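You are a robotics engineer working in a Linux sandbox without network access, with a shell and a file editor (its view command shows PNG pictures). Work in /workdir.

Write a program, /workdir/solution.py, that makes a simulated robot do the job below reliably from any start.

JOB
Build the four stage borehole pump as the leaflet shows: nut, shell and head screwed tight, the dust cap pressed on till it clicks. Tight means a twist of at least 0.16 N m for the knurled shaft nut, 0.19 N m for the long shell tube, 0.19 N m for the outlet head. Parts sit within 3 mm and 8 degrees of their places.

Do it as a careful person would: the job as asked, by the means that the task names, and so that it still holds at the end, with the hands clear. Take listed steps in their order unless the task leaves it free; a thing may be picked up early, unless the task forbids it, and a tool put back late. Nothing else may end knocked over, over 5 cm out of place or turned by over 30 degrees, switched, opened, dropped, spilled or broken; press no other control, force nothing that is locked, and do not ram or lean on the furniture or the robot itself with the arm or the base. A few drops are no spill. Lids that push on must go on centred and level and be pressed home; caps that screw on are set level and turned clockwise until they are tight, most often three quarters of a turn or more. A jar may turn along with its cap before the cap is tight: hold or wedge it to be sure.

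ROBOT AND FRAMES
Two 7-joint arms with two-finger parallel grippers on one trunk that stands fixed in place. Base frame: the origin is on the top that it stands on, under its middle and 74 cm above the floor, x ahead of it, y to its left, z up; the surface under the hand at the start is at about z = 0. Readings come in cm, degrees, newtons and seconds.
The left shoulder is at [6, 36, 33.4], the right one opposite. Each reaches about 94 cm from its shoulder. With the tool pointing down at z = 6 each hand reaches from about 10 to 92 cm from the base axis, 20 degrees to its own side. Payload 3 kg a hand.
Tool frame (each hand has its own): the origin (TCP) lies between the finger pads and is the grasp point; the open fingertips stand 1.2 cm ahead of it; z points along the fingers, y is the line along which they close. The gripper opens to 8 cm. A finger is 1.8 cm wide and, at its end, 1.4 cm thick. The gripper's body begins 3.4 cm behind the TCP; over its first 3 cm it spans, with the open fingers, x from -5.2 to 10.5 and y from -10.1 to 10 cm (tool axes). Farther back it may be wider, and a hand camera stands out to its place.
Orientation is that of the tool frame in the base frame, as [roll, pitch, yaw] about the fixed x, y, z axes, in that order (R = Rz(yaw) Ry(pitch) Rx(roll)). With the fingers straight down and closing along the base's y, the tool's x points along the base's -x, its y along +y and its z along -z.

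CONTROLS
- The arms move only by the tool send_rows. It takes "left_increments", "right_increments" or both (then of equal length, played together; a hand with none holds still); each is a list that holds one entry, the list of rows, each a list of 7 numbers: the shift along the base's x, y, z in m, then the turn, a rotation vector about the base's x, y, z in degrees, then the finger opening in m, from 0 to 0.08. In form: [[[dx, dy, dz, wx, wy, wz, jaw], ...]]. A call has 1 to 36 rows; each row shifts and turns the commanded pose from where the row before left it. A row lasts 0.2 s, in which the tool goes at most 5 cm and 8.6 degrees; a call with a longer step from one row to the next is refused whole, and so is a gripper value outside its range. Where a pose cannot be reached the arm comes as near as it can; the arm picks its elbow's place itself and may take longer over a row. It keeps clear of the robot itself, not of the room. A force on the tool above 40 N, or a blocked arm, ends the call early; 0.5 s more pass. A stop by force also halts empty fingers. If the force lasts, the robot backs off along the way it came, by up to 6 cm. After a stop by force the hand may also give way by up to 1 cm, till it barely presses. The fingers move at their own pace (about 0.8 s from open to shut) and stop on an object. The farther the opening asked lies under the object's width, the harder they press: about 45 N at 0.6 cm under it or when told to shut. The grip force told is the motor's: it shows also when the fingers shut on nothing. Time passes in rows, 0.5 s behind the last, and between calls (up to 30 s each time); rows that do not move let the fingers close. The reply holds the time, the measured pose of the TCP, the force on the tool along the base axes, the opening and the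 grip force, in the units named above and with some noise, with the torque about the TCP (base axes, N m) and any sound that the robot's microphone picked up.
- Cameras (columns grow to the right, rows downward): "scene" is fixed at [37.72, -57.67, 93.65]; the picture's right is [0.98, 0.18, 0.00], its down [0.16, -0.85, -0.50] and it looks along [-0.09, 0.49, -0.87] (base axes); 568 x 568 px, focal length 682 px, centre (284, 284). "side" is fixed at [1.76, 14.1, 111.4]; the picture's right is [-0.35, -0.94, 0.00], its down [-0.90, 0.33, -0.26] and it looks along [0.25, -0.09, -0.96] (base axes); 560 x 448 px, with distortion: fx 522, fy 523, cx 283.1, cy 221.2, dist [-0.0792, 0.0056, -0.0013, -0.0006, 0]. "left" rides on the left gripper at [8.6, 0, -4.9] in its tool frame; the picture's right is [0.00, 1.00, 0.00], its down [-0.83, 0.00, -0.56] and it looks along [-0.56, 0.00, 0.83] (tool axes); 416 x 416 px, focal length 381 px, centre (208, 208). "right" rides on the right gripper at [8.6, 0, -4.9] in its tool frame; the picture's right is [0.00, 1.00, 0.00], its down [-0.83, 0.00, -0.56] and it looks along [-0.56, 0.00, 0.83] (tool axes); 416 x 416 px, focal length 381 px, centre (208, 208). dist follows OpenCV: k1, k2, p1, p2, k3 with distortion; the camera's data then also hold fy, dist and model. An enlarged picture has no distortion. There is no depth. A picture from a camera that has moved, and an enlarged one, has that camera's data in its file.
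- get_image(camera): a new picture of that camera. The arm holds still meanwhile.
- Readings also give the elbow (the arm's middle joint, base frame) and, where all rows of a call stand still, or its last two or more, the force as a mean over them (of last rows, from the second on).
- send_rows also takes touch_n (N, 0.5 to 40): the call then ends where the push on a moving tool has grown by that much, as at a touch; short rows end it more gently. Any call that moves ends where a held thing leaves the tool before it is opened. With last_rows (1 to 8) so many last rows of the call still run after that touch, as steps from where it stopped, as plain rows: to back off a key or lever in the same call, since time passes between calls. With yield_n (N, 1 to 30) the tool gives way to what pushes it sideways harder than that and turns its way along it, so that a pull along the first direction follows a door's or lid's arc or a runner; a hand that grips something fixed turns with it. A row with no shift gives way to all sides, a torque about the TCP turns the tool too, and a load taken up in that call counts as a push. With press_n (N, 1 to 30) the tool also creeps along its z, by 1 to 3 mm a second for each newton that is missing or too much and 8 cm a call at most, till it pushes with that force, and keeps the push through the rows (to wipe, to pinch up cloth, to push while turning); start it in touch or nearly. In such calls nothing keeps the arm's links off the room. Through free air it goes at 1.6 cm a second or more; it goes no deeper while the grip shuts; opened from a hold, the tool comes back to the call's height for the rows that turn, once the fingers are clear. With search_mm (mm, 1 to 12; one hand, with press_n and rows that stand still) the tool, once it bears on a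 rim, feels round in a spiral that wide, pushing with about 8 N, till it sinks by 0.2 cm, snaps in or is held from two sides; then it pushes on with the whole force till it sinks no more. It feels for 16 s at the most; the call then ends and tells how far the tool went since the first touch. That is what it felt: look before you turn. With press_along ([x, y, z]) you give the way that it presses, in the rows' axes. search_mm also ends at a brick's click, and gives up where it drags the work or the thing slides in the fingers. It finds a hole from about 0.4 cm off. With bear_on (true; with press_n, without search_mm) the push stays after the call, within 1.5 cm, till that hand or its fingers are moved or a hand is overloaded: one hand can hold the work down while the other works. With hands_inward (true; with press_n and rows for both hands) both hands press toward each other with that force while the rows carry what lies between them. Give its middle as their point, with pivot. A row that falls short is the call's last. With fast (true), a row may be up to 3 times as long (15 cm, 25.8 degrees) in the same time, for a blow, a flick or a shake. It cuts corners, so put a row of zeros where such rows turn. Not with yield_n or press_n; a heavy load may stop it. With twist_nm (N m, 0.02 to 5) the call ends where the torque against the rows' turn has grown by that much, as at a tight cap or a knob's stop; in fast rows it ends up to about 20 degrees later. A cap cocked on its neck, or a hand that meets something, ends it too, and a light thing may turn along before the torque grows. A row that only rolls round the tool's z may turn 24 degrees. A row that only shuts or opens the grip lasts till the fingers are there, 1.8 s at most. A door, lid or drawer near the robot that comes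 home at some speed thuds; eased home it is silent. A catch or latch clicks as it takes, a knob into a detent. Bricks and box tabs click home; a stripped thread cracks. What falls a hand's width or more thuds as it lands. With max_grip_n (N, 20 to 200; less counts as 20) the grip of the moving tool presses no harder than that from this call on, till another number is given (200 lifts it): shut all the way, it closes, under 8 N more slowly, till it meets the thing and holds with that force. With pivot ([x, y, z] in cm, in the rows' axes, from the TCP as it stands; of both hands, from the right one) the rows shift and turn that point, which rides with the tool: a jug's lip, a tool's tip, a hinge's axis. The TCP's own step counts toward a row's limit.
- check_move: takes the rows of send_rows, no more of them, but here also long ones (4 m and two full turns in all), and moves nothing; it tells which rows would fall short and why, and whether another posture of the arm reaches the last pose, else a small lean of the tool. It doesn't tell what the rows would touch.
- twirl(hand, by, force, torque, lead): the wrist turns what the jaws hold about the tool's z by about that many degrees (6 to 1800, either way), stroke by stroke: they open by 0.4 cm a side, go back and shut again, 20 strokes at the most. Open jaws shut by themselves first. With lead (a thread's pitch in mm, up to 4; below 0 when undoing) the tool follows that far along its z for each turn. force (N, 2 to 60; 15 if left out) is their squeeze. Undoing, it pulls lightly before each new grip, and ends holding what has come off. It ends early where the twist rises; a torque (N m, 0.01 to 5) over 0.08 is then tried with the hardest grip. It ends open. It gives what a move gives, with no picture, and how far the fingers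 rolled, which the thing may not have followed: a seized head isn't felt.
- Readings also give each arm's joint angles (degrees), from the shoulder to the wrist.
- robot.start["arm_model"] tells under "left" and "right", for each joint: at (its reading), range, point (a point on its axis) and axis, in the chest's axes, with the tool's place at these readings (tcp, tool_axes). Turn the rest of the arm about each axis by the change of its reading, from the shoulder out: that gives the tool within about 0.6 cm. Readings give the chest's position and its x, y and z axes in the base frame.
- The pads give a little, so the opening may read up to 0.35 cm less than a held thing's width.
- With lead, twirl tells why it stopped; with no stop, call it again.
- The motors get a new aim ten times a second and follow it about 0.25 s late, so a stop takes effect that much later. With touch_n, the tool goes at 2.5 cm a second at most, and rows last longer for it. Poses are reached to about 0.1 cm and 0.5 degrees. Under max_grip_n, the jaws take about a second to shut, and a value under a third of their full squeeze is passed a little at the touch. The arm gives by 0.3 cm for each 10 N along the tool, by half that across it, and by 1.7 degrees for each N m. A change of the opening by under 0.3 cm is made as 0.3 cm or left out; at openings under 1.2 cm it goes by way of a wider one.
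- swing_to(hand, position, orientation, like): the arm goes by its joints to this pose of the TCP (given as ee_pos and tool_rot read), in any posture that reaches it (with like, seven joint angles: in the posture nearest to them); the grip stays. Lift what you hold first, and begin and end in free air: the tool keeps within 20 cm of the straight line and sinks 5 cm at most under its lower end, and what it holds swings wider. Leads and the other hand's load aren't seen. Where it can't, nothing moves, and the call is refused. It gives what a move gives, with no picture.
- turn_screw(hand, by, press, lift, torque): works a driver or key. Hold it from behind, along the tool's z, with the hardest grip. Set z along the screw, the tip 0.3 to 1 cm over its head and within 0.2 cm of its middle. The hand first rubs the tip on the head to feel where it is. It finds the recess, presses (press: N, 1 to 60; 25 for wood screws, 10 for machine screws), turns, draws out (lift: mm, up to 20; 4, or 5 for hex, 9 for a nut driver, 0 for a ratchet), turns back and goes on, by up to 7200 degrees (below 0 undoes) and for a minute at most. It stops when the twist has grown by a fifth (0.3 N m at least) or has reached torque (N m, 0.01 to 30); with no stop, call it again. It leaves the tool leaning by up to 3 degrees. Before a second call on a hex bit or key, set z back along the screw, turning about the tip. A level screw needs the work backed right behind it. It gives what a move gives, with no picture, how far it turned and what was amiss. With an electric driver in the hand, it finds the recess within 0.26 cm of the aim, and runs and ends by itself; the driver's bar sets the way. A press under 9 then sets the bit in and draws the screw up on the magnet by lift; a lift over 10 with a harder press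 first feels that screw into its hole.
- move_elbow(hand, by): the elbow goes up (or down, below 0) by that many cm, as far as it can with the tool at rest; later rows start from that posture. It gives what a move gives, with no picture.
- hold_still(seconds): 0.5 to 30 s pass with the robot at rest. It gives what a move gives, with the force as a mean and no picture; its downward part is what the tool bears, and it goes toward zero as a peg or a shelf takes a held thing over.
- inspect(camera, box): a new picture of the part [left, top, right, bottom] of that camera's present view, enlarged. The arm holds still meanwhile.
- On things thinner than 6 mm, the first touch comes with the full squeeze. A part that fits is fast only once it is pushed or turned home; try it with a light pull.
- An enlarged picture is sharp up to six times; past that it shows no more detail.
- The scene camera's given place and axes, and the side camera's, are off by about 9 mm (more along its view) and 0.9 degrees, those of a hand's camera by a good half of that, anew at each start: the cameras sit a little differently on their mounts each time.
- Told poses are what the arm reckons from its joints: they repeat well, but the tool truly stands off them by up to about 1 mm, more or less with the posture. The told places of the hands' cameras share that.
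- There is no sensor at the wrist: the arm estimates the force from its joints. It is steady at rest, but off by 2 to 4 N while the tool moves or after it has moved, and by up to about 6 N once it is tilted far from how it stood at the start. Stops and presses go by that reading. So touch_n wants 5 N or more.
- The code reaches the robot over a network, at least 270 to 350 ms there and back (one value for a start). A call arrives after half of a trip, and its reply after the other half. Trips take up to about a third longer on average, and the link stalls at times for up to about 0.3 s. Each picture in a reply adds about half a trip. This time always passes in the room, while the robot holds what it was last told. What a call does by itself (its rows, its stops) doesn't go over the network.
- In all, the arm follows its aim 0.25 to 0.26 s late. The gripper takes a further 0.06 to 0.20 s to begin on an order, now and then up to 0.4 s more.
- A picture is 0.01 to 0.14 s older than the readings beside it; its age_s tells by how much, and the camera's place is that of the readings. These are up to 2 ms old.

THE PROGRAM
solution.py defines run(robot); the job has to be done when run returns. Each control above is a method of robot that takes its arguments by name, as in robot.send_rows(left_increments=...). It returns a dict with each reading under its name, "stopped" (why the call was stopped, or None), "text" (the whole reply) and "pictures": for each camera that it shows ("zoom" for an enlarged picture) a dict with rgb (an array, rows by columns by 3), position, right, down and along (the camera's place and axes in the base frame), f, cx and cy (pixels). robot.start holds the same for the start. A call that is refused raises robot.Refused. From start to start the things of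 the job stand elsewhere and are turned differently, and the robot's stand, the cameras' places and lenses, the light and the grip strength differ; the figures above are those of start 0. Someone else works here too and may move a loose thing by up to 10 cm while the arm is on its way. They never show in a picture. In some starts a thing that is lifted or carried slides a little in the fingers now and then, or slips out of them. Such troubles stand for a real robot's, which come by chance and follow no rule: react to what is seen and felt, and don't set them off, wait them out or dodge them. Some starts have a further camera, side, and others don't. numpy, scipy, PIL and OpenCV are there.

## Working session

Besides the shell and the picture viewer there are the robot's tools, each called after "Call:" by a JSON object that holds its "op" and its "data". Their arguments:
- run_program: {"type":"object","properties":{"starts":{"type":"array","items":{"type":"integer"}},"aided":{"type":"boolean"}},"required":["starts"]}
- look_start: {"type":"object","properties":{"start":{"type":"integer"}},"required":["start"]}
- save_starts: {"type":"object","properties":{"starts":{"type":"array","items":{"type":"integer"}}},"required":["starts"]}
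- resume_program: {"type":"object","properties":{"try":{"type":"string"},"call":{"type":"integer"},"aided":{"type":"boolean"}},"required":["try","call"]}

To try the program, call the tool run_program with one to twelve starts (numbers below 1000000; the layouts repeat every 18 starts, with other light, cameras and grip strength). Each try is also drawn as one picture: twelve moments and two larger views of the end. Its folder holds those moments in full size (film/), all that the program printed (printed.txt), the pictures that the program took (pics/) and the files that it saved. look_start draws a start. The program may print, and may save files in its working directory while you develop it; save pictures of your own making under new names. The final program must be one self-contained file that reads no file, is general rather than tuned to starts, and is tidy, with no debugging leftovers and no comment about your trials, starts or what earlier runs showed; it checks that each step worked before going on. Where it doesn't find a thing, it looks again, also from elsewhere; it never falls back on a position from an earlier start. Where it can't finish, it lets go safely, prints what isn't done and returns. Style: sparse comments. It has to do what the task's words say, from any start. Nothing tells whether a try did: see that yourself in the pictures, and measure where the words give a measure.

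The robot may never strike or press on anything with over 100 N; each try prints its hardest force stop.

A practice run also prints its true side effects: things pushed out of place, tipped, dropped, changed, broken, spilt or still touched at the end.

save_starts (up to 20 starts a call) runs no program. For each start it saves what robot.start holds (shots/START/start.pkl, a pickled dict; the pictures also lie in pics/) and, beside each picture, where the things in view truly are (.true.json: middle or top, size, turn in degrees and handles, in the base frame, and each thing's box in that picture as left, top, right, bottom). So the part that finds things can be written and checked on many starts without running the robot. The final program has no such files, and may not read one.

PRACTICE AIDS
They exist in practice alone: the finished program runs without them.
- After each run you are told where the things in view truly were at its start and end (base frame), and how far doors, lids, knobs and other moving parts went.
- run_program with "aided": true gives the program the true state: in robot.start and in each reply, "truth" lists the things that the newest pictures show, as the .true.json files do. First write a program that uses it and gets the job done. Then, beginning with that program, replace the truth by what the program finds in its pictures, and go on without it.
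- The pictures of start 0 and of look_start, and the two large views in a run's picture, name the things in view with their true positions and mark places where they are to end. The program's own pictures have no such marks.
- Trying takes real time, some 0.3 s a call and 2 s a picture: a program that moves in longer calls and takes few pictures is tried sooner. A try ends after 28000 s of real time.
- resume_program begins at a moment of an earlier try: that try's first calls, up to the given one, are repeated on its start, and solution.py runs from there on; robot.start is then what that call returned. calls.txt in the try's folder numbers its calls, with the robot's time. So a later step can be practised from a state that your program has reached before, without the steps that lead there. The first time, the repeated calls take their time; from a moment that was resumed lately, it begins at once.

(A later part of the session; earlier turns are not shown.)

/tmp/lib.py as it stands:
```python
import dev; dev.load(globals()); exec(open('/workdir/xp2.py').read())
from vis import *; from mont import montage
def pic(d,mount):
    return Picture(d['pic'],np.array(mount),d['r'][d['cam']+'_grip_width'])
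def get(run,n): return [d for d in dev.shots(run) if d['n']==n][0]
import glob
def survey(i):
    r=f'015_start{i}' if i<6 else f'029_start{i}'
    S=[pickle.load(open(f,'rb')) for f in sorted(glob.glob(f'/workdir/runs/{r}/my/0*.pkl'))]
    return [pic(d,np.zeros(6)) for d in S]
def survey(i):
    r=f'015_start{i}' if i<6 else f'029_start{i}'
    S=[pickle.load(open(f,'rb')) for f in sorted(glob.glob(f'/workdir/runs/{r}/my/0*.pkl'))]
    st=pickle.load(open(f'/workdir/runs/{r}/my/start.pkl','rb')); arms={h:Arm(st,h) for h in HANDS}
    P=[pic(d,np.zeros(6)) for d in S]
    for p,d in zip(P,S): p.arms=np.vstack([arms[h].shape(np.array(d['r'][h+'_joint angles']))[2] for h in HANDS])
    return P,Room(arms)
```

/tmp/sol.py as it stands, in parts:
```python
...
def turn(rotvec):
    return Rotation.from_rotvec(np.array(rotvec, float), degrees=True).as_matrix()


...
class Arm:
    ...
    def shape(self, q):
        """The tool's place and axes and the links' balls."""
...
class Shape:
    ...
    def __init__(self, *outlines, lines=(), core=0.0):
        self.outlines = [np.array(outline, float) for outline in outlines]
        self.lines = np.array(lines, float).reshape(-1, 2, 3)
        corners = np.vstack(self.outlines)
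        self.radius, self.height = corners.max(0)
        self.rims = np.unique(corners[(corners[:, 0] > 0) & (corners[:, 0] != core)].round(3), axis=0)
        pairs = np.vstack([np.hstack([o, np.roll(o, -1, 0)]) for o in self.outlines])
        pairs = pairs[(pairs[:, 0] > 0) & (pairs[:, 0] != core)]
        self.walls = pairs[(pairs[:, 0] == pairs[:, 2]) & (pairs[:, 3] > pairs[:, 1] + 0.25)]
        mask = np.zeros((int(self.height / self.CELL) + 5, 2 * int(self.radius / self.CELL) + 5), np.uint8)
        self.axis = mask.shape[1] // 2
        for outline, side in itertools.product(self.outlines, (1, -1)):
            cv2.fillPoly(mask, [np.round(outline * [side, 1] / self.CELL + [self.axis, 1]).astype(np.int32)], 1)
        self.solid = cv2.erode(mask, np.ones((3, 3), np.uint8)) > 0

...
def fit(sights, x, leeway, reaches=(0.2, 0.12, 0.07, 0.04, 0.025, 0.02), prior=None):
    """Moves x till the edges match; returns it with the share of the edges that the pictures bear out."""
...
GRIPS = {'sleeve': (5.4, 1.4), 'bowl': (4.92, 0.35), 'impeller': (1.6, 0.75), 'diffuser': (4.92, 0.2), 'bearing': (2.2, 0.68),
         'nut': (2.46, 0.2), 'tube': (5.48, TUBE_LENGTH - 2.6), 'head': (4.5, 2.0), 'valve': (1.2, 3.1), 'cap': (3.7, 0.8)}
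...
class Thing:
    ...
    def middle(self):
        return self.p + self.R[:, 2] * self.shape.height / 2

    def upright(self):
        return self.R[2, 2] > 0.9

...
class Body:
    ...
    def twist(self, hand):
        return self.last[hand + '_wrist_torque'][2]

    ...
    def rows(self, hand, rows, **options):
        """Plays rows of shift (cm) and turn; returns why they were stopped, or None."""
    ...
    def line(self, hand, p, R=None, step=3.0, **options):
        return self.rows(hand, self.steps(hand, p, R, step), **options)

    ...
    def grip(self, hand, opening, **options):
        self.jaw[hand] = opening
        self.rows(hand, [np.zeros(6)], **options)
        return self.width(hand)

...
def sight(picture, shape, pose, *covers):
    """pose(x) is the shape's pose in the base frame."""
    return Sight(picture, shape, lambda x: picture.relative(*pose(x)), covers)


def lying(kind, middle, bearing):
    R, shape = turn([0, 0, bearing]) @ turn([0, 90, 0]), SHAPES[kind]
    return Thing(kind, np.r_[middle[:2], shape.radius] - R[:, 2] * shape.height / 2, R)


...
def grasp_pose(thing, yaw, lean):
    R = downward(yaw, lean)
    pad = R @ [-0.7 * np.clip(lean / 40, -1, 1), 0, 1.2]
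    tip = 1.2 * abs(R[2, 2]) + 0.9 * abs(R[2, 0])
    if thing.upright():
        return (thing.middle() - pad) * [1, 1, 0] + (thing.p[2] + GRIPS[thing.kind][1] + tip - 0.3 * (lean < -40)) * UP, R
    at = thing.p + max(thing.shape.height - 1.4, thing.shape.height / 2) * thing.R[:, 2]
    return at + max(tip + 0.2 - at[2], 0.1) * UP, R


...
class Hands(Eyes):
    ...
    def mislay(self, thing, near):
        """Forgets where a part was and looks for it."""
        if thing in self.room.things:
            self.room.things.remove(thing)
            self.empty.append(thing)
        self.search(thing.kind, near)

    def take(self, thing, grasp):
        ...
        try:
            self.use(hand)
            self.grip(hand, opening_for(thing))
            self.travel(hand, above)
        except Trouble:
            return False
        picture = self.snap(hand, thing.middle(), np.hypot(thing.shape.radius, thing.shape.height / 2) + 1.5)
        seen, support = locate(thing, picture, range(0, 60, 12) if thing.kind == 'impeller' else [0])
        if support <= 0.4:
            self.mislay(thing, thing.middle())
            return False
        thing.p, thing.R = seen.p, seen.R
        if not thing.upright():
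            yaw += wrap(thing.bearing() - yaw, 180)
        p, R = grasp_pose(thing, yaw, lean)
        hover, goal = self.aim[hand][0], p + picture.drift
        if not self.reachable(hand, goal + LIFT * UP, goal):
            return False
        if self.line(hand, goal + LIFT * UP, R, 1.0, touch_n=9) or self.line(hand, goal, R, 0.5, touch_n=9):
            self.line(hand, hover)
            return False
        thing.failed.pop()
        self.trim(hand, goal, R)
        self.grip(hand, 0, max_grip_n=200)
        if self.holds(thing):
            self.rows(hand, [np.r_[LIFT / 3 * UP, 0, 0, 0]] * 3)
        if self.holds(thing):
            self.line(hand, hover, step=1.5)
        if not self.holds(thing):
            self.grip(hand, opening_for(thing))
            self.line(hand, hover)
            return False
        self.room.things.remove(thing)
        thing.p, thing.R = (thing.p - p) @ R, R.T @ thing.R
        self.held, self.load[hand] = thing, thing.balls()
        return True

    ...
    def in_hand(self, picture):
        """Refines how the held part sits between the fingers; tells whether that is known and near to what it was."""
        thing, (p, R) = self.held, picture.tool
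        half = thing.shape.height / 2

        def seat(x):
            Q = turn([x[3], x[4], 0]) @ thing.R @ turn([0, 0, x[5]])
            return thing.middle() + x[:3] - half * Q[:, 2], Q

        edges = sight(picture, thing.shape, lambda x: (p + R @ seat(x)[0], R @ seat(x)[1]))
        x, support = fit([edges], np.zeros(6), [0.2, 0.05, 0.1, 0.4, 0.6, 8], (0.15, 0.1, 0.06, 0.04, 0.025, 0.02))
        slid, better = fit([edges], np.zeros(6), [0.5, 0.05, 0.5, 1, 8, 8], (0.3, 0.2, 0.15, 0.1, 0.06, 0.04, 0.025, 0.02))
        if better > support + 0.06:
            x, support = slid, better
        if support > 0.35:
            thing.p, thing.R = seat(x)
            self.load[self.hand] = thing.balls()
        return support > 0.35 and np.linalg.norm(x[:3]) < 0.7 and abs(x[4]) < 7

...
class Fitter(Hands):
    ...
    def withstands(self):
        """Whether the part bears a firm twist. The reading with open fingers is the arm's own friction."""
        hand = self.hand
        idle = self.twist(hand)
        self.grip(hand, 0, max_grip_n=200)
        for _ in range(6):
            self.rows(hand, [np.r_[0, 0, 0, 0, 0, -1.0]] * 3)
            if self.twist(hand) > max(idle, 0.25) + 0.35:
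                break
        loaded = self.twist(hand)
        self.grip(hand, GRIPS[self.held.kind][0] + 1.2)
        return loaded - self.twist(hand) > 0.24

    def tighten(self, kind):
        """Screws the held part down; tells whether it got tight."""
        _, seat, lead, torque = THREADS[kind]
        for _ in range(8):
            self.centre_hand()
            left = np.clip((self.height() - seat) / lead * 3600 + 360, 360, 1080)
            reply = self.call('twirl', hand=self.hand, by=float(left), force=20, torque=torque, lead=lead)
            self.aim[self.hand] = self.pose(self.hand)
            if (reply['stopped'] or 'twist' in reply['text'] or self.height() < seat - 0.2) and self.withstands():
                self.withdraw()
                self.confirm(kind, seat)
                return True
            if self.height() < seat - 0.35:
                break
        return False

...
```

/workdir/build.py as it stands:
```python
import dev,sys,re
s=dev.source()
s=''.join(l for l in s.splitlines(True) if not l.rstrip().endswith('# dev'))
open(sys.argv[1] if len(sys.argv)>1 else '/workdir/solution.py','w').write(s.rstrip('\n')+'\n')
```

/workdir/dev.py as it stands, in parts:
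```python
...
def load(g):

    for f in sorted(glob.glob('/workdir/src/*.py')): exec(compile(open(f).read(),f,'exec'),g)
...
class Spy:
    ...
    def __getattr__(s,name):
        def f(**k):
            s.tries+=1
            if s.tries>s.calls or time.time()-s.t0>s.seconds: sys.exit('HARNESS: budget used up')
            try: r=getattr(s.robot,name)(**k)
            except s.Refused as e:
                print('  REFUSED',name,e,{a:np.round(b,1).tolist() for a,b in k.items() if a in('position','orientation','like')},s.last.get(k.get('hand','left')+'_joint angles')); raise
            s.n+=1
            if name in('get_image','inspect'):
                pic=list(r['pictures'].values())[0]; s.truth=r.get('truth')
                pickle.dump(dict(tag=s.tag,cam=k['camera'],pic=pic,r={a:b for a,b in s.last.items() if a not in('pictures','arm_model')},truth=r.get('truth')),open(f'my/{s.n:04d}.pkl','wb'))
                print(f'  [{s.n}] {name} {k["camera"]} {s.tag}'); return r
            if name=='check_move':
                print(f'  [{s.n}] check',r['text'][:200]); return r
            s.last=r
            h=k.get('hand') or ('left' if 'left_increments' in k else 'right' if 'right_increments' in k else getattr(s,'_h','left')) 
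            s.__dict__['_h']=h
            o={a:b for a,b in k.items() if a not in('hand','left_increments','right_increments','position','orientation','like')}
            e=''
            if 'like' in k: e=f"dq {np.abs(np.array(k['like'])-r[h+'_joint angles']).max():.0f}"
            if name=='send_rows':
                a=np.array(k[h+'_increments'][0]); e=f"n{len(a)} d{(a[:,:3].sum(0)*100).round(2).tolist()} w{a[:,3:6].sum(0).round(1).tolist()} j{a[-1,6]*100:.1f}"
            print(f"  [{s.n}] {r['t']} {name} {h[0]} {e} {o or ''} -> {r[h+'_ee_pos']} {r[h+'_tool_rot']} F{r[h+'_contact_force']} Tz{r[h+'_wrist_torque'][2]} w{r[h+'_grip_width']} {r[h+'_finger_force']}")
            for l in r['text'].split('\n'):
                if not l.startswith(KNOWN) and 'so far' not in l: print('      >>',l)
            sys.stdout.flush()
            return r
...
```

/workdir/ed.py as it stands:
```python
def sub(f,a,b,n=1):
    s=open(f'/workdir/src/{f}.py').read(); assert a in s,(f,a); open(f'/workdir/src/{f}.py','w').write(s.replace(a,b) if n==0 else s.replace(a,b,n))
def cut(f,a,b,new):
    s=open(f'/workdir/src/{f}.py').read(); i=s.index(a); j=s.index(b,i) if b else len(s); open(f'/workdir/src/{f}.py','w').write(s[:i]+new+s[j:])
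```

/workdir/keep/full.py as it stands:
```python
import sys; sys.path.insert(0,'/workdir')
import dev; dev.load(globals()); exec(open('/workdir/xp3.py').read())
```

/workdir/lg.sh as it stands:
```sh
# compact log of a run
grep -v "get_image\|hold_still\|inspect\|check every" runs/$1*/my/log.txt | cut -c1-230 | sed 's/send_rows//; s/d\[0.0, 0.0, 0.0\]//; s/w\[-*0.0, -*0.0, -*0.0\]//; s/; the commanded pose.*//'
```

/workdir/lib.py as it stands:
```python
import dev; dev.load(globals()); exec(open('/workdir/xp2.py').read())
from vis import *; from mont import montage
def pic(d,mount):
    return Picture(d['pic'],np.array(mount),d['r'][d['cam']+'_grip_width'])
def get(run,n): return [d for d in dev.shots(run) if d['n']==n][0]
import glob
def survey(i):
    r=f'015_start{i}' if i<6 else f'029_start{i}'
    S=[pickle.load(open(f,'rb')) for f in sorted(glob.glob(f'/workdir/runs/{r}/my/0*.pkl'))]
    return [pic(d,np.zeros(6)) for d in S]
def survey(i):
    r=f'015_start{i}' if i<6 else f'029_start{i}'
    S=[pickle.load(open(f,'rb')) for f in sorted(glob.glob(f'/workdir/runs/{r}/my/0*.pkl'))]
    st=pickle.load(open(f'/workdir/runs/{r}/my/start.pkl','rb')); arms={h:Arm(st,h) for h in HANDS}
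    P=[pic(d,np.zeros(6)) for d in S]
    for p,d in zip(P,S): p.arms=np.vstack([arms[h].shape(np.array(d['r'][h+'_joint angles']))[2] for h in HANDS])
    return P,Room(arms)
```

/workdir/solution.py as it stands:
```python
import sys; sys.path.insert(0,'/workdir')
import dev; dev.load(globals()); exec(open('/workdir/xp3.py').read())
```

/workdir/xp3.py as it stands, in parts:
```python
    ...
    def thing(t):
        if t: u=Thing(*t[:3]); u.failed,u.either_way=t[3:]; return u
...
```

View /workdir/v/a.png

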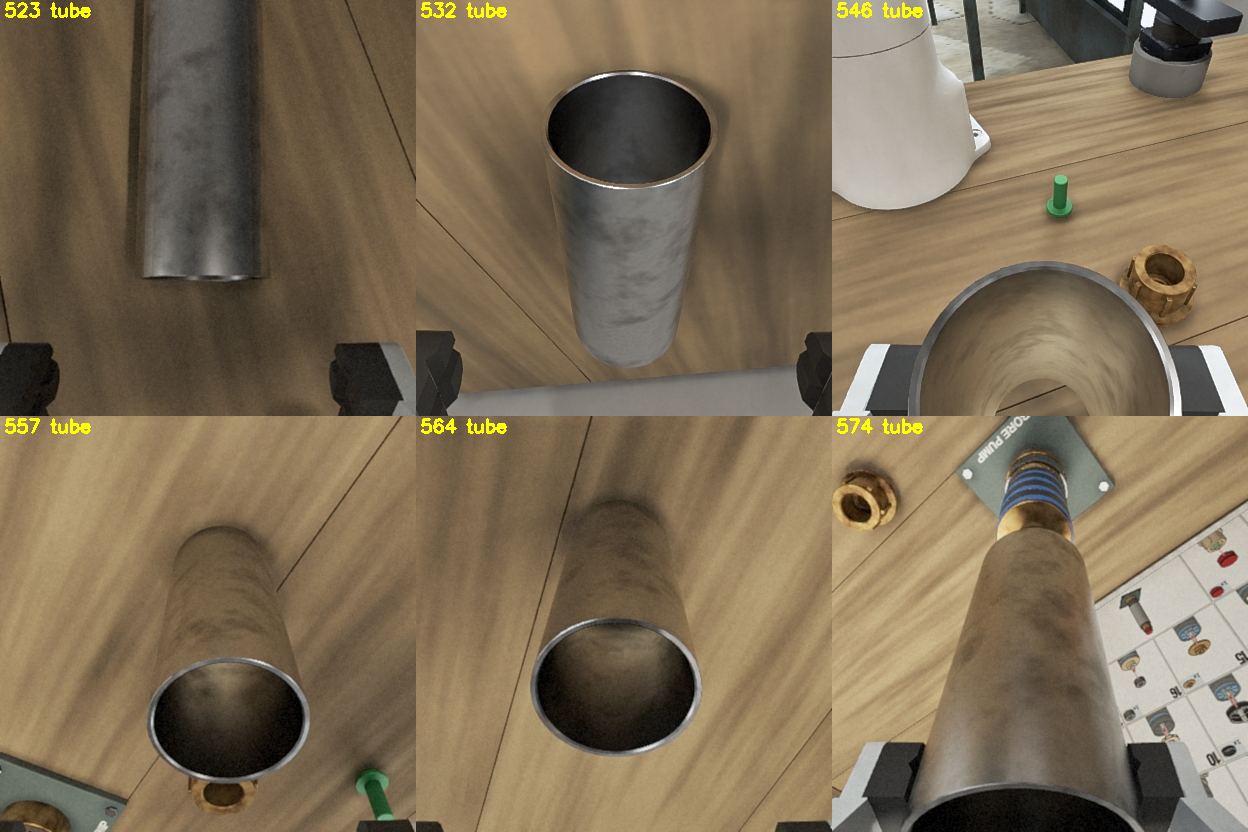

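```bash
cd /workdir; grep -n "## state" runs/034*/my/log.txt | tail -7; awk '/## state [0-9]* nut/,/## state 518/' runs/034*/my/log.txt | grep -v "get_image\|hold_still\|inspect\|check every" | cut -c1-210 | sed 's/send_rows//; s/d\[0.0, 0.0, 0.0\]//; s/w\[-*0.0, -*0.0, -*0.0\]//; s/; the commanded pose.*//' | sed -n '/^sunk/,$p'; grep "^located\|^measured\|^in hand\|^pump\|^sunk" runs/034*/my/log.txt | cut -c1-110 | head -100
```

```text
547:## state 408 diffuser t=785.1 real=524 cpu=97
584:## state 436 bearing t=839.0 real=560 cpu=102
624:## state 467 nut t=891.3 real=593 cpu=106
696:## state 518 tube t=1111.5 real=740 cpu=110
804:## state 595 head t=1326.7 real=1015 cpu=120
856:## state 633 valve t=1460.2 real=1119 cpu=125
921:## state 684 cap t=1551.7 real=1179 cpu=132
sunk nut goal 16.9 at 17.87 True
  [491] 927.6  l n1   j3.7  -> [38.56, -5.96, 19.13] [-180.0, 0.2, 39.7] F[0.9, -0.2, -0.1] Tz0.09 w3.66 0.1
  [492] 928.7  l n1 d[-0.05, -0.02, 0.0] w[0.1, -0.2, 0.0] j3.7  -> [38.53, -6.08, 19.13] [-180.0, 0.2, 39.7] F[0.4, 0.3, 0.1] Tz0.03 w3.66 0.0
  [493] 929.7  l n1 d[-0.01, 0.08, 0.0] w[0.1, -0.1, 0.4] j3.7  -> [38.54, -5.95, 19.13] [-179.6, -0.2, 40.2] F[0.8, 0.1, -0.4] Tz-0.07 w3.66 0.1
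  [494] 930.8  l n1 d[-0.02, -0.02, 0.0] w[-0.3, -0.1, -0.0] j3.7  -> [38.51, -5.93, 19.12] [179.7, -0.2, 40.2] F[-1.0, 0.9, 0.6] Tz-0.08 w3.66 0.2
  [495] 931.9  l n1 d[0.0, -0.04, 0.01] w[0.1, 0.3, 0.0] j3.7  -> [38.48, -6.04, 19.12] [-180.0, 0.2, 40.2] F[-0.7, 1.0, -0.3] Tz-0.16 w3.66 0.0
  [496] 992.0 twirl l  {'by': 1080.0, 'force': 20, 'torque': 0.22, 'lead': 1.25} -> [38.49, -5.98, 18.75] [-179.8, 0.7, -60.2] F[-0.3, 0.6, 0.5] Tz0.12 w3.56 0.1
      >> fingers rolled: 1000.0
      >> strokes: 7
twirled nut 17.49
  [497] 993.0  l n1   j3.7  -> [38.49, -5.98, 18.75] [-179.8, 0.7, -60.2] F[-0.3, 0.6, 0.5] Tz0.1 w3.56 0.1
  [498] 994.1  l n1 d[0.02, -0.0, 0.0] w[-0.7, -0.2, -0.0] j3.7  -> [38.49, -5.99, 18.75] [179.9, 0.3, -60.1] F[0.5, 0.4, 0.5] Tz0.12 w3.56 0.1
  [499] 1053.9 twirl l  {'by': 1080.0, 'force': 20, 'torque': 0.22, 'lead': 1.25} -> [38.53, -5.98, 18.44] [179.9, -0.1, -70.3] F[-0.2, 1.3, 0.6] Tz0.05 w3.56 0.1
      >> fingers rolled: 910.0
      >> strokes: 6
twirled nut 17.18
  [500] 1055.0  l n1   j3.7  -> [38.53, -5.99, 18.44] [179.9, -0.1, -70.3] F[-0.2, 1.4, 0.6] Tz0.04 w3.56 0.1
  [501] 1056.1  l n1 d[-0.02, -0.0, 0.0] w[0.1, -0.1, -0.0] j3.7  -> [38.53, -5.98, 18.44] [179.9, -0.1, -70.3] F[-0.2, 1.5, 0.6] Tz0.05 w3.56 0.0
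  [502] 1089.6 twirl l  {'by': 734.6157896926206, 'force': 20, 'torque': 0.22, 'lead': 1.25} -> [38.53, -5.97, 18.28] [-180.0, -0.2, 89.8] F[0.6, 0.2, 0.3] Tz-0.1 w3.6 0.1
      >> fingers rolled: 253.0
      >> strokes: 4
      >> stopped: the twist at the wrist rose to the torque asked for
twirled nut 17.02
  [503] 1090.8  l n1   j0.0 {'max_grip_n': 200} -> [38.52, -5.97, 18.28] [-180.0, -0.2, 89.8] F[0.5, 0.1, 0.4] Tz-0.08 w2.26 29.2
  [504] 1092.3  l n3  w[0.0, 0.0, -3.0] j0.0  -> [38.52, -5.97, 18.28] [180.0, -0.2, 87.2] F[-0.6, -0.5, 0.9] Tz0.32 w2.26 29.2
  [505] 1093.8  l n3  w[0.0, 0.0, -3.0] j0.0  -> [38.53, -5.96, 18.28] [180.0, -0.2, 84.7] F[-0.6, 0.2, 0.4] Tz0.58 w2.26 29.0
  [506] 1095.2  l n3  w[0.0, 0.0, -3.0] j0.0  -> [38.53, -5.95, 18.28] [180.0, -0.2, 81.7] F[0.0, 0.3, 0.3] Tz0.56 w2.29 29.1
  [507] 1096.6  l n3  w[0.0, 0.0, -3.0] j0.0  -> [38.53, -5.94, 18.28] [-180.0, -0.2, 78.3] F[0.9, -0.9, 0.4] Tz0.32 w2.33 28.8
  [508] 1098.1  l n3  w[0.0, 0.0, -3.0] j0.0  -> [38.53, -5.97, 18.28] [-179.9, -0.3, 75.3] F[0.2, 1.8, 0.6] Tz0.39 w2.36 29.2
  [509] 1099.5  l n3  w[0.0, 0.0, -3.0] j0.0  -> [38.54, -5.95, 18.28] [-179.9, -0.3, 72.2] F[0.4, 1.1, 0.7] Tz0.25 w2.39 28.7
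  [510] 1100.9  l n1   j3.7  -> [38.54, -5.95, 18.28] [-179.9, -0.3, 71.7] F[0.3, 1.1, 0.1] Tz-0.03 w3.69 0.0
withstands 0.25 -0.03
  [511] 1101.9  l n1   j3.7  -> [38.54, -5.95, 18.28] [-179.9, -0.3, 71.7] F[0.3, 1.1, 0.1] Tz-0.04 w3.69 0.0
  [512] 1103.2  l n2 d[0.0, 0.0, 3.2]  j3.7  -> [38.49, -5.92, 21.53] [-179.9, -0.2, 71.7] F[0.7, -0.3, -0.7] Tz-0.11 w3.69 0.1
  [513] 1105.3 swing_to l dq 3  -> [38.1, -3.84, 26.64] [-179.9, 8.0, 100.2] F[-1.2, 0.3, 0.7] Tz-0.2 w3.69 0.1
  [516] 1110.2 swing_to l dq 12  -> [40.41, -4.86, 26.59] [-179.9, 7.6, 30.0] F[-0.7, 1.1, 0.1] Tz0.14 w3.69 0.1
measured nut [ 0.02  0.03 -0.07  0.01  0.01  0.12  0.69  0.4   0.02] 0.67
    TRUE knurled shaft nut [38.5, -6.0, 17.7] 19.0 0 [17.1, 18.3]
## state 518 tube t=1111.5 real=740 cpu=110
located sleeve [32.69  7.23  1.37] [-0.06 -0.02 -0.02] 0.74
in hand sleeve [-0.03 -0.01 -0.08  0.25  0.07 -0.  ] 0.75
pump [ 0.05  0.06 -0.01] 0.54
sunk sleeve goal 6.5 at 6.49 False
measured sleeve [-0.02  0.02  0.03  0.   -0.01 -0.08 -1.1   2.36  4.15] 0.65
located bowl [21.47 -3.05  0.83] [0.04 0.02 0.04] 0.77
in hand bowl [ 0.02  0.   -0.04  0.08  0.25 -0.  ] 0.66
pump [ 0.06  0.04 -0.01] 0.52
sunk bowl goal 7.6 at 7.47 False
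measured bowl [ 0.01  0.03 -0.02  0.    0.   -0.02 -0.02  0.42  3.2 ] 0.67
located impeller [ 35.72 -32.56   0.94] [ 0.18 -0.13  0.04] 0.67
in hand impeller [ 0.11  0.01 -0.09 -0.02  0.34  0.74] 0.61
pump [-0.01 -0.01 -0.01] 0.52
sunk impeller goal 13.4 at 15.14 True
measured impeller [ 0.01 -0.02  0.01  0.02 -0.01  0.04 -0.33 -0.49  0.45] 0.64
located diffuser [ 45.03 -43.61   0.52] [ 0.05 -0.01  0.02] 0.73
in hand diffuser [ 0.03 -0.   -0.07 -0.03 -0.16 -0.  ] 0.72
pump [ 0.04  0.07 -0.01] 0.57
sunk diffuser goal 8.55 at 8.46 False
measured diffuser [-0.01  0.03  0.04  0.    0.02 -0.04  0.02  0.21  0.03] 0.67
located bowl [32.23 16.08  0.83] [0.05 0.03 0.03] 0.75
in hand bowl [ 0.06 -0.01 -0.05  0.01  0.14 -0.  ] 0.67
pump [ 0.06  0.08 -0.  ] 0.58
sunk bowl goal 9.35 at 9.19 False
measured bowl [-0.01  0.01  0.03 -0.06  0.01 -0.01 -0.35  0.36 -2.74] 0.66
located impeller [28.43 -9.18  0.93] [0.06 0.05 0.03] 0.71
in hand impeller [-0.04 -0.   -0.08  0.06  0.03  0.59] 0.63
pump [-0.04  0.03 -0.  ] 0.63
sunk impeller goal 13.4 at 13.49 False
measured impeller [-0.    0.04 -0.04 -0.   -0.01  0.05 -0.55  0.34 -0.04] 0.63
located diffuser [11.11 18.3   0.55] [ 0.09 -0.04  0.05] 0.68
in hand diffuser [-0.    0.01 -0.06 -0.03 -0.19 -0.  ] 0.73
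pump [ 0.01  0.05 -0.01] 0.56
sunk diffuser goal 10.75 at 10.67 False
measured diffuser [ 0.01  0.03 -0.01 -0.05 -0.   -0.02  0.09 -0.16  0.39] 0.67
located bowl [22.79 23.1   0.86] [ 0.11 -0.06  0.06] 0.64
in hand bowl [-0.03  0.   -0.05 -0.19  0.34 -0.  ] 0.66
pump [ 0.02 -0.   -0.  ] 0.45
sunk bowl goal 11.55 at 11.69 False
measured bowl [ 0.   -0.    0.01 -0.04  0.   -0.02  0.36  0.13  2.47] 0.64
located impeller [ 24.71 -28.81   0.95] [ 0.25 -0.08  0.05] 0.72
in hand impeller [ 0.01 -0.02 -0.05  0.07  0.29  0.11] 0.55
pump [-0.01 -0.04 -0.  ] 0.56
sunk impeller goal 13.0 at 12.99 False
measured impeller [-0.02  0.01  0.03  0.02 -0.01  0.03 -0.43 -0.71  2.75] 0.64
located diffuser [ 45.42 -21.48   0.54] [ 0.   -0.02  0.04] 0.62
in hand diffuser [-0.04 -0.   -0.02 -0.07 -0.2  -0.01] 0.55
pump [-0.01  0.02  0.01] 0.59
sunk diffuser goal 13.9 at 13.88 False
measured diffuser [-0.    0.02 -0.01 -0.    0.01 -0.01  0.28 -0.11 -0.  ] 0.67
located bowl [20.74 13.2   0.84] [-0.02  0.03  0.04] 0.71
in hand bowl [ 0.02 -0.01 -0.15  0.2   0.1  -0.01] 0.66
pump [-0.02  0.01 -0.01] 0.58
sunk bowl goal 13.9 at 13.84 False
measured bowl [ 0.    0.04 -0.    0.05  0.01 -0.02  0.3  -0.25  0.21] 0.66
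located impeller [ 19.06 -35.87   0.95] [-0.03  0.04  0.05] 0.68
located impeller [ 19.1  -35.88   0.98] [ 0.04 -0.01  0.03] 0.68
in hand impeller [ 0.16  0.01 -0.05 -0.1   0.1   0.32] 0.5
pump [ 0.04 -0.02 -0.01] 0.5
sunk impeller goal 14.8 at 14.98 False
measured impeller [ 0.01  0.01 -0.02  0.01 -0.02  0.03 -0.18 -0.39 -1.68] 0.56
located diffuser [12.19  6.16  0.55] [0.03 0.04 0.05] 0.67
in hand diffuser [-0.02 -0.02 -0.08  0.08 -0.16  0.01] 0.66
pump [ 0.05  0.07 -0.01] 0.56
sunk diffuser goal 15.15 at 15.18 False
measured diffuser [ 0.    0.02  0.01  0.04 -0.01 -0.02  0.02  0.05 -0.23] 0.67
located bearing [ 20.39 -13.59   0.7 ] [ 0.04 -0.04  0.  ] 0.69
in hand bearing [-0.06  0.01 -0.08  0.1   0.23 -0.  ] 0.76
pump [ 0.01  0.03 -0.  ] 0.59
sunk bearing goal 15.95 at 15.99 False
measured bearing [ 0.    0.01 -0.09  0.01 -0.01 -0.01  0.    0.06 -0.02] 0.67
located nut [38.87  6.25  0.63] [0.07 0.08 0.03] 0.67
in hand nut [-0.03 -0.   -0.08  0.04  0.16 -0.  ] 0.89
pump [ 0.02 -0.   -0.01] 0.57
sunk nut goal 16.9 at 17.87 True
measured nut [ 0.02  0.03 -0.07  0.01  0.01  0.12  0.69  0.4   0.02] 0.67
located tube [43.87 29.86  2.73] [-0.06 -0.06 -0.01] 0.33
located tube [43.92 29.96  2.7 ] [-0.01  0.13 -0.03] 0.59
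in hand tube [ 0.02 -0.    0.08 -0.02  0.18  0.  ] 0.65
located tube [ 37.76 -32.51   6.7 ] [-0.24 -0.51  0.  ] 0.09
located tube [ 36.38 -31.28   6.71] [0.04 0.06 0.01] 0.53
in hand tube [-0.05  0.02 -0.04 -0.25  0.15  0.87] 0.74
pump [-0.06  0.02 -0.  ] 0.59
sunk tube goal 5.5 at 6.43 True
measured tube [-0.02 -0.01  0.03  0.   -0.    0.01 -0.02 -0.01  5.47] 0.71
located head [ 29.32 -19.67   2.11] [0.18 0.01 0.01] 0.58
in hand head [-0.02  0.   -0.07 -0.1  -0.45  0.6 ] 0.59
pump [-0.02 -0.01 -0.  ] 0.57
sunk head goal 18.1 at 19.14 True
measured head [-0.   -0.01  0.01  0.02 -0.    0.04  0.01 -0.17  0.98] 0.61
located valve [ 18.4 -23.1   2.1] [0.03 0.04 0.01] 0.66
in hand valve [-0.07 -0.04 -0.06  0.31 -0.06 -0.01] 0.62
located valve [37.84 24.08  2.11] [-0.16  0.08  0.01] 0.68
in hand valve [-0.13  0.03 -0.06 -0.09  0.29 -0.  ] 0.57
pump [ 0.03  0.01 -0.01] 0.58
sunk valve goal 19.8 at 19.7 False
measured valve [ 0.02  0.01  0.01  0.03 -0.01 -0.01 -1.2  -0.5  -1.64] 0.62
located cap [44.32 14.18  1.05] [-0.09  0.06  0.01] 0.85
in hand cap [-0.08  0.   -0.01 -0.08 -0.32 -0.01] 0.79
pump [0.02 0.04 0.02] 0.59
```

```bash
cd /workdir; cat > /tmp/t.py <<'EOF'
exec(open('/tmp/lib.py').read())
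import pickle,time
st=pickle.load(open(glob.glob('/workdir/runs/034*/my/state_0518.pk')[0],'rb'))
d=get('034',546); P=pic(d,st['mount']['right']); p,R=P.tool
t=lying('tube',np.array([43.92,29.96]),-105.18)
gp,gR=grasp_pose(t,74.82,-12)
t.p,t.R=(t.p-gp)@gR,gR.T@t.R
arm_=max(t.shape.height-1.4,t.shape.height/2)
pivot=t.p+arm_*t.R[:,2]
def seat(x):
    Q=turn([x[3],x[4],0])@t.R@turn([0,0,x[5]])
    return pivot+x[:3]-arm_*Q[:,2],Q
edges=sight(P,t.shape,lambda x:(p+R@seat(x)[0],R@seat(x)[1]))
for tilt in range(-16,17,4):
    t0=time.time()
    x,s=fit([edges],[0,0,0,0,tilt,0],[0.5,0.05,0.5,1,8,8],(0.3,0.2,0.15,0.1,0.06,0.04,0.025,0.02))
    print(tilt,x.round(2),round(s,2),round(time.time()-t0,2))
EOF
python3 - < /tmp/t.py
```

```text
-16 [ 0.01 -0.    0.07 -0.04  4.74  0.  ] 0.67 0.13
-12 [ 0.01 -0.    0.07 -0.05  4.73  0.  ] 0.68 0.09
-8 [ 0.   -0.    0.08 -0.02  2.66  0.  ] 0.63 0.1
-4 [ 0.   -0.    0.08 -0.04  4.73  0.  ] 0.68 0.11
0 [ 0.   -0.    0.08 -0.07  4.73  0.  ] 0.68 0.08
4 [ 0.01 -0.    0.07 -0.08  4.74  0.  ] 0.68 0.07
8 [ 0.01 -0.    0.08 -0.45  8.67  0.  ] 0.79 0.07
12 [ 0.01 -0.    0.08 -0.45  8.67  0.  ] 0.79 0.07
16 [ 0.05 -0.01  0.14 -0.23 18.73 -0.  ] 0.6 0.08
```

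```bash
cd /workdir; cat > /tmp/e.py <<'EOF'
from ed import *
sub('i_hands','''    at = thing.p + max(thing.shape.height - 1.4, thing.shape.height / 2) * thing.R[:, 2]
''','''    at = thing.p + thing.shape.neck * thing.R[:, 2]
''')
sub('d_fit','''        self.radius, self.height = corners.max(0)
''','''        self.radius, self.height = corners.max(0)
        self.neck = max(self.height - 1.4, self.height / 2)
''')
cut('i_hands','''        half = thing.shape.height / 2

        def seat(x):''','''        if better > support + 0.06:''','''        neck = thing.shape.neck

        def seat(x):
            Q = turn([x[3], x[4], 0]) @ thing.R @ turn([0, 0, x[5]])
            return thing.p + neck * (thing.R - Q)[:, 2] + x[:3], Q

        edges = sight(picture, thing.shape, lambda x: (p + R @ seat(x)[0], R @ seat(x)[1]))
        reaches = (0.3, 0.2, 0.15, 0.1, 0.06, 0.04, 0.025, 0.02)
        x, support = fit([edges], np.zeros(6), [0.2, 0.05, 0.1, 0.4, 0.6, 8], reaches[2:])
        slid, better = max((fit([edges], [0, 0, 0, 0, tilt, 0], [0.5, 0.05, 0.5, 1, 8, 8], reaches)
                            for tilt in np.linspace(-18, 18, 5 + 2 * int(neck / 4))), key=lambda result: result[1])
        print('   tight', x.round(2), round(support, 2), 'loose', slid.round(2), round(better, 2))  # dev
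''')
sub('i_hands',"if support <= 0.4:","if support < (0.4 if thing.upright() else 0.27):")
sub('i_hands','''            self.line(hand, hover)
            return False
        self.room.things.remove(thing)''','''            self.line(hand, hover)
            if support < 0.45:
                self.mislay(thing, thing.middle())
            return False
        self.room.things.remove(thing)''')
cut('j_job','''        idle = self.twist(hand)
''','''    def tighten(''','''        self.grip(hand, 0, max_grip_n=200)
        peak = 0.0
        for _ in range(6):
            self.rows(hand, [np.r_[0, 0, 0, 0, 0, -1.0]] * 2)
            peak = max(peak, self.twist(hand))
            if peak > 0.5:
                break
        self.grip(hand, GRIPS[self.held.kind][0] + 1.2)
        print('withstands', peak, self.twist(hand))  # dev
        return peak - max(self.twist(hand), 0.1) > 0.22

''')
EOF
python3 - < /tmp/e.py; python3 build.py /tmp/sol.py; python3 -c "import ast;ast.parse(open('/tmp/sol.py').read())"; cp keep/full.py solution.py
```

```text
(no output)
```

Call:
{"op": "run_program", "data": {"starts": [18,22,27], "aided": true}}

```text
start 18: the program ran to its end; ended at 656 s after 322 calls; force stops 0; side effects: none; picture: runs/035_start18/film.png
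truly, at the start (base frame, cm): strainer sleeve middle [25.7, 20.9, 1.4], turned -80.0 degrees; stage bowl middle [11.4, -8.1, 0.8], turned 74.0 degrees; stage impeller middle [47.3, -5.7, 0.9], turned 15.0 degrees; diffuser plate middle [19.4, 36.0, 0.5], turned 58.0 degrees; stage bowl middle [27.6, 3.3, 0.8], turned -58.0 degrees; stage impeller middle [37.9, -36.4, 0.9], turned -25.0 degrees; diffuser plate middle [36.2, 25.2, 0.5], turned 114.0 degrees; stage bowl middle [35.1, 14.2, 0.8], turned 64.0 degrees; stage impeller middle [27.2, -25.3, 0.9], turned 167.0 degrees; diffuser plate middle [3.7, -21.6, 0.5], turned -147.0 degrees; stage bowl middle [11.3, 6.8, 0.8], turned -146.0 degrees; stage impeller middle [35.0, -4.5, 0.9], turned -165.0 degrees; diffuser plate middle [41.3, -17.5, 0.5], turned -23.0 degrees; top bearing middle [14.0, 19.0, 0.7], turned 58.0 degrees; check valve middle [32.7, -17.5, 2.1], turned -96.0 degrees; knurled shaft nut middle [40.8, -8.4, 0.6], turned -108.0 degrees
truly, at the end (base frame, cm): strainer sleeve middle [38.5, 4.0, 4.4], turned -67.0 degrees; stage bowl middle [38.5, 4.0, 9.8], turned 133.0 degrees; stage impeller middle [38.5, 4.0, 8.2], turned 29.0 degrees; diffuser plate middle [19.4, 36.0, 0.5], turned 58.0 degrees; stage bowl middle [38.4, 4.0, 12.4], turned -108.0 degrees; stage impeller middle [37.9, -36.4, 0.9], turned -25.0 degrees; diffuser plate middle [38.5, 3.9, 11.1], turned 76.0 degrees; stage bowl middle [38.5, 3.9, 7.6], turned 65.0 degrees; stage impeller middle [27.2, -25.3, 0.9], turned 167.0 degrees; diffuser plate middle [3.7, -21.6, 0.5], turned -147.0 degrees; stage bowl middle [11.3, 6.8, 0.8], turned -146.0 degrees; stage impeller middle [38.5, 4.0, 10.4], turned 150.0 degrees;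 diffuser plate middle [38.5, 3.9, 8.7], turned -15.0 degrees; top bearing middle [14.0, 19.0, 0.7], turned 58.0 degrees; check valve middle [32.7, -17.5, 2.1], turned -96.0 degrees; knurled shaft nut middle [40.8, -8.4, 0.6], turned -108.0 degrees
amiss: slipped out
Stopped: the bowl does not sit in its place.
Not fitted: bowl, impeller, diffuser, bowl, impeller, diffuser, bearing, nut, tube, head, valve, cap.
## end 322 real=513 cpu=86

start 22: the program ran to its end; ended at 1629 s after 714 calls; force stops 0; side effects: none; picture: runs/035_start22/film.png
truly, at the start (base frame, cm): strainer sleeve middle [24.3, -14.4, 1.4], turned 74.0 degrees; stage bowl middle [19.7, -2.1, 0.8], turned -76.0 degrees; stage impeller middle [30.3, 9.8, 0.9], turned 166.0 degrees; diffuser plate middle [21.1, 19.4, 0.5], turned -175.0 degrees; stage bowl middle [49.6, 38.2, 0.8], turned 164.0 degrees; stage impeller middle [11.8, -11.7, 0.9], turned -63.0 degrees; diffuser plate middle [38.3, 25.6, 0.5], turned 81.0 degrees; stage bowl middle [40.2, 35.3, 0.8], turned 7.0 degrees; stage impeller middle [38.2, -30.8, 0.9], turned -141.0 degrees; diffuser plate middle [46.1, -32.6, 0.5], turned 145.0 degrees; stage bowl middle [48.4, -10.9, 0.8], turned 174.0 degrees; stage impeller middle [39.5, -20.5, 0.9], turned 44.0 degrees; diffuser plate middle [49.0, -22.5, 0.5], turned -165.0 degrees; top bearing middle [28.5, -45.9, 0.7], turned -2.0 degrees; check valve middle [19.4, -26.1, 2.1], turned -53.0 degrees; knurled shaft nut middle [24.3, 8.7, 0.6], turned 175.0 degrees
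truly, at the end (base frame, cm): strainer sleeve middle [38.5, -1.0, 4.4], turned 7.0 degrees; stage bowl middle [38.5, -1.0, 7.6], turned -106.0 degrees; stage impeller middle [38.5, -1.0, 10.4], turned 149.0 degrees; diffuser plate middle [38.5, -1.0, 10.8], turned 168.0 degrees; stage bowl middle [38.5, -1.0, 14.1], turned 113.0 degrees; stage impeller middle [38.5, -1.0, 14.7], turned -31.0 degrees; diffuser plate middle [38.5, -1.0, 15.2], turned 90.0 degrees; stage bowl middle [38.5, -1.0, 9.8], turned -164.0 degrees; stage impeller middle [38.5, -1.0, 12.6], turned -91.0 degrees; diffuser plate middle [38.5, -1.1, 8.7], turned -165.0 degrees; stage bowl middle [38.5, -1.0, 11.9], turned -116.0 degrees; stage impeller middle [38.5, -1.0, 8.2], turned 89.0 degrees; diffuser plate middle [38.5, -1.0, 13.0], turned -165.0 degrees; top bearing middle [38.5, -1.0, 16.2], turned 64.0 degrees; check valve middle [38.5, -1.0, 21.4], turned -142.0 degrees; knurled shaft nut middle [38.5, -1.0, 17.7], turned 163.0 degrees
amiss: lost
amiss: unseen
amiss: lost
amiss: unseen
      >> heard: snap
The pump is built.
## end 714 real=1206 cpu=143

start 27: the program ran to its end; ended at 360 s after 172 calls; force stops 0; side effects: none; picture: runs/035_start27/film.png
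truly, at the start (base frame, cm): strainer sleeve middle [8.7, 17.5, 1.4], turned -60.0 degrees; stage bowl middle [17.5, 8.7, 0.8], turned 126.0 degrees; stage impeller middle [30.0, -10.5, 0.9], turned 28.0 degrees; diffuser plate middle [26.5, 47.4, 0.5], turned 165.0 degrees; stage bowl middle [29.2, 32.9, 0.8], turned -11.0 degrees; stage impeller middle [50.9, -26.7, 0.9], turned -158.0 degrees; diffuser plate middle [37.2, 25.4, 0.5], turned -149.0 degrees; stage bowl middle [19.1, 28.3, 0.8], turned -95.0 degrees; stage impeller middle [21.7, -20.8, 0.9], turned -143.0 degrees; diffuser plate middle [47.3, 8.3, 0.5], turned -166.0 degrees; stage bowl middle [40.0, 38.5, 0.8], turned -2.0 degrees; stage impeller middle [27.2, -1.3, 0.9], turned 170.0 degrees; diffuser plate middle [32.5, -21.0, 0.5], turned -75.0 degrees; top bearing middle [39.2, -6.8, 0.7], turned 70.0 degrees; check valve middle [49.9, -5.6, 2.1], turned -156.0 degrees; knurled shaft nut middle [40.2, 14.2, 0.6], turned -30.0 degrees
truly, at the end (base frame, cm): strainer sleeve middle [51.1, -24.2, 2.3], turned 2.0 degrees; stage bowl middle [17.5, 8.7, 0.8], turned 126.0 degrees; stage impeller middle [30.0, -10.5, 0.9], turned 28.0 degrees; diffuser plate middle [26.5, 47.4, 0.5], turned 165.0 degrees; stage bowl middle [29.2, 32.9, 0.8], turned -11.0 degrees; stage impeller middle [51.1, -27.4, 0.9], turned -159.0 degrees; diffuser plate middle [37.2, 25.4, 0.5], turned -149.0 degrees; stage bowl middle [19.1, 28.3, 0.8], turned -95.0 degrees; stage impeller middle [21.7, -20.8, 0.9], turned -143.0 degrees; diffuser plate middle [47.3, 8.3, 0.5], turned -166.0 degrees; stage bowl middle [40.0, 38.5, 0.8], turned -2.0 degrees; stage impeller middle [27.2, -1.3, 0.9], turned 170.0 degrees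; diffuser plate middle [32.5, -21.0, 0.5], turned -75.0 degrees; top bearing middle [39.2, -6.8, 0.7], turned 70.0 degrees; check valve middle [49.9, -5.6, 2.1], turned -156.0 degrees; knurled shaft nut middle [40.2, 14.2, 0.6], turned -30.0 degrees
      >> heard: thud
amiss: slipped out
amiss: unseen
amiss: unseen
amiss: unseen
Stopped: a sleeve is nowhere to be seen.
Not fitted: sleeve, bowl, impeller, diffuser, bowl, impeller, diffuser, bowl, impeller, diffuser, bowl, impeller, diffuser, bearing, nut, tube, head, valve, cap.
## end 172 real=244 cpu=57
```

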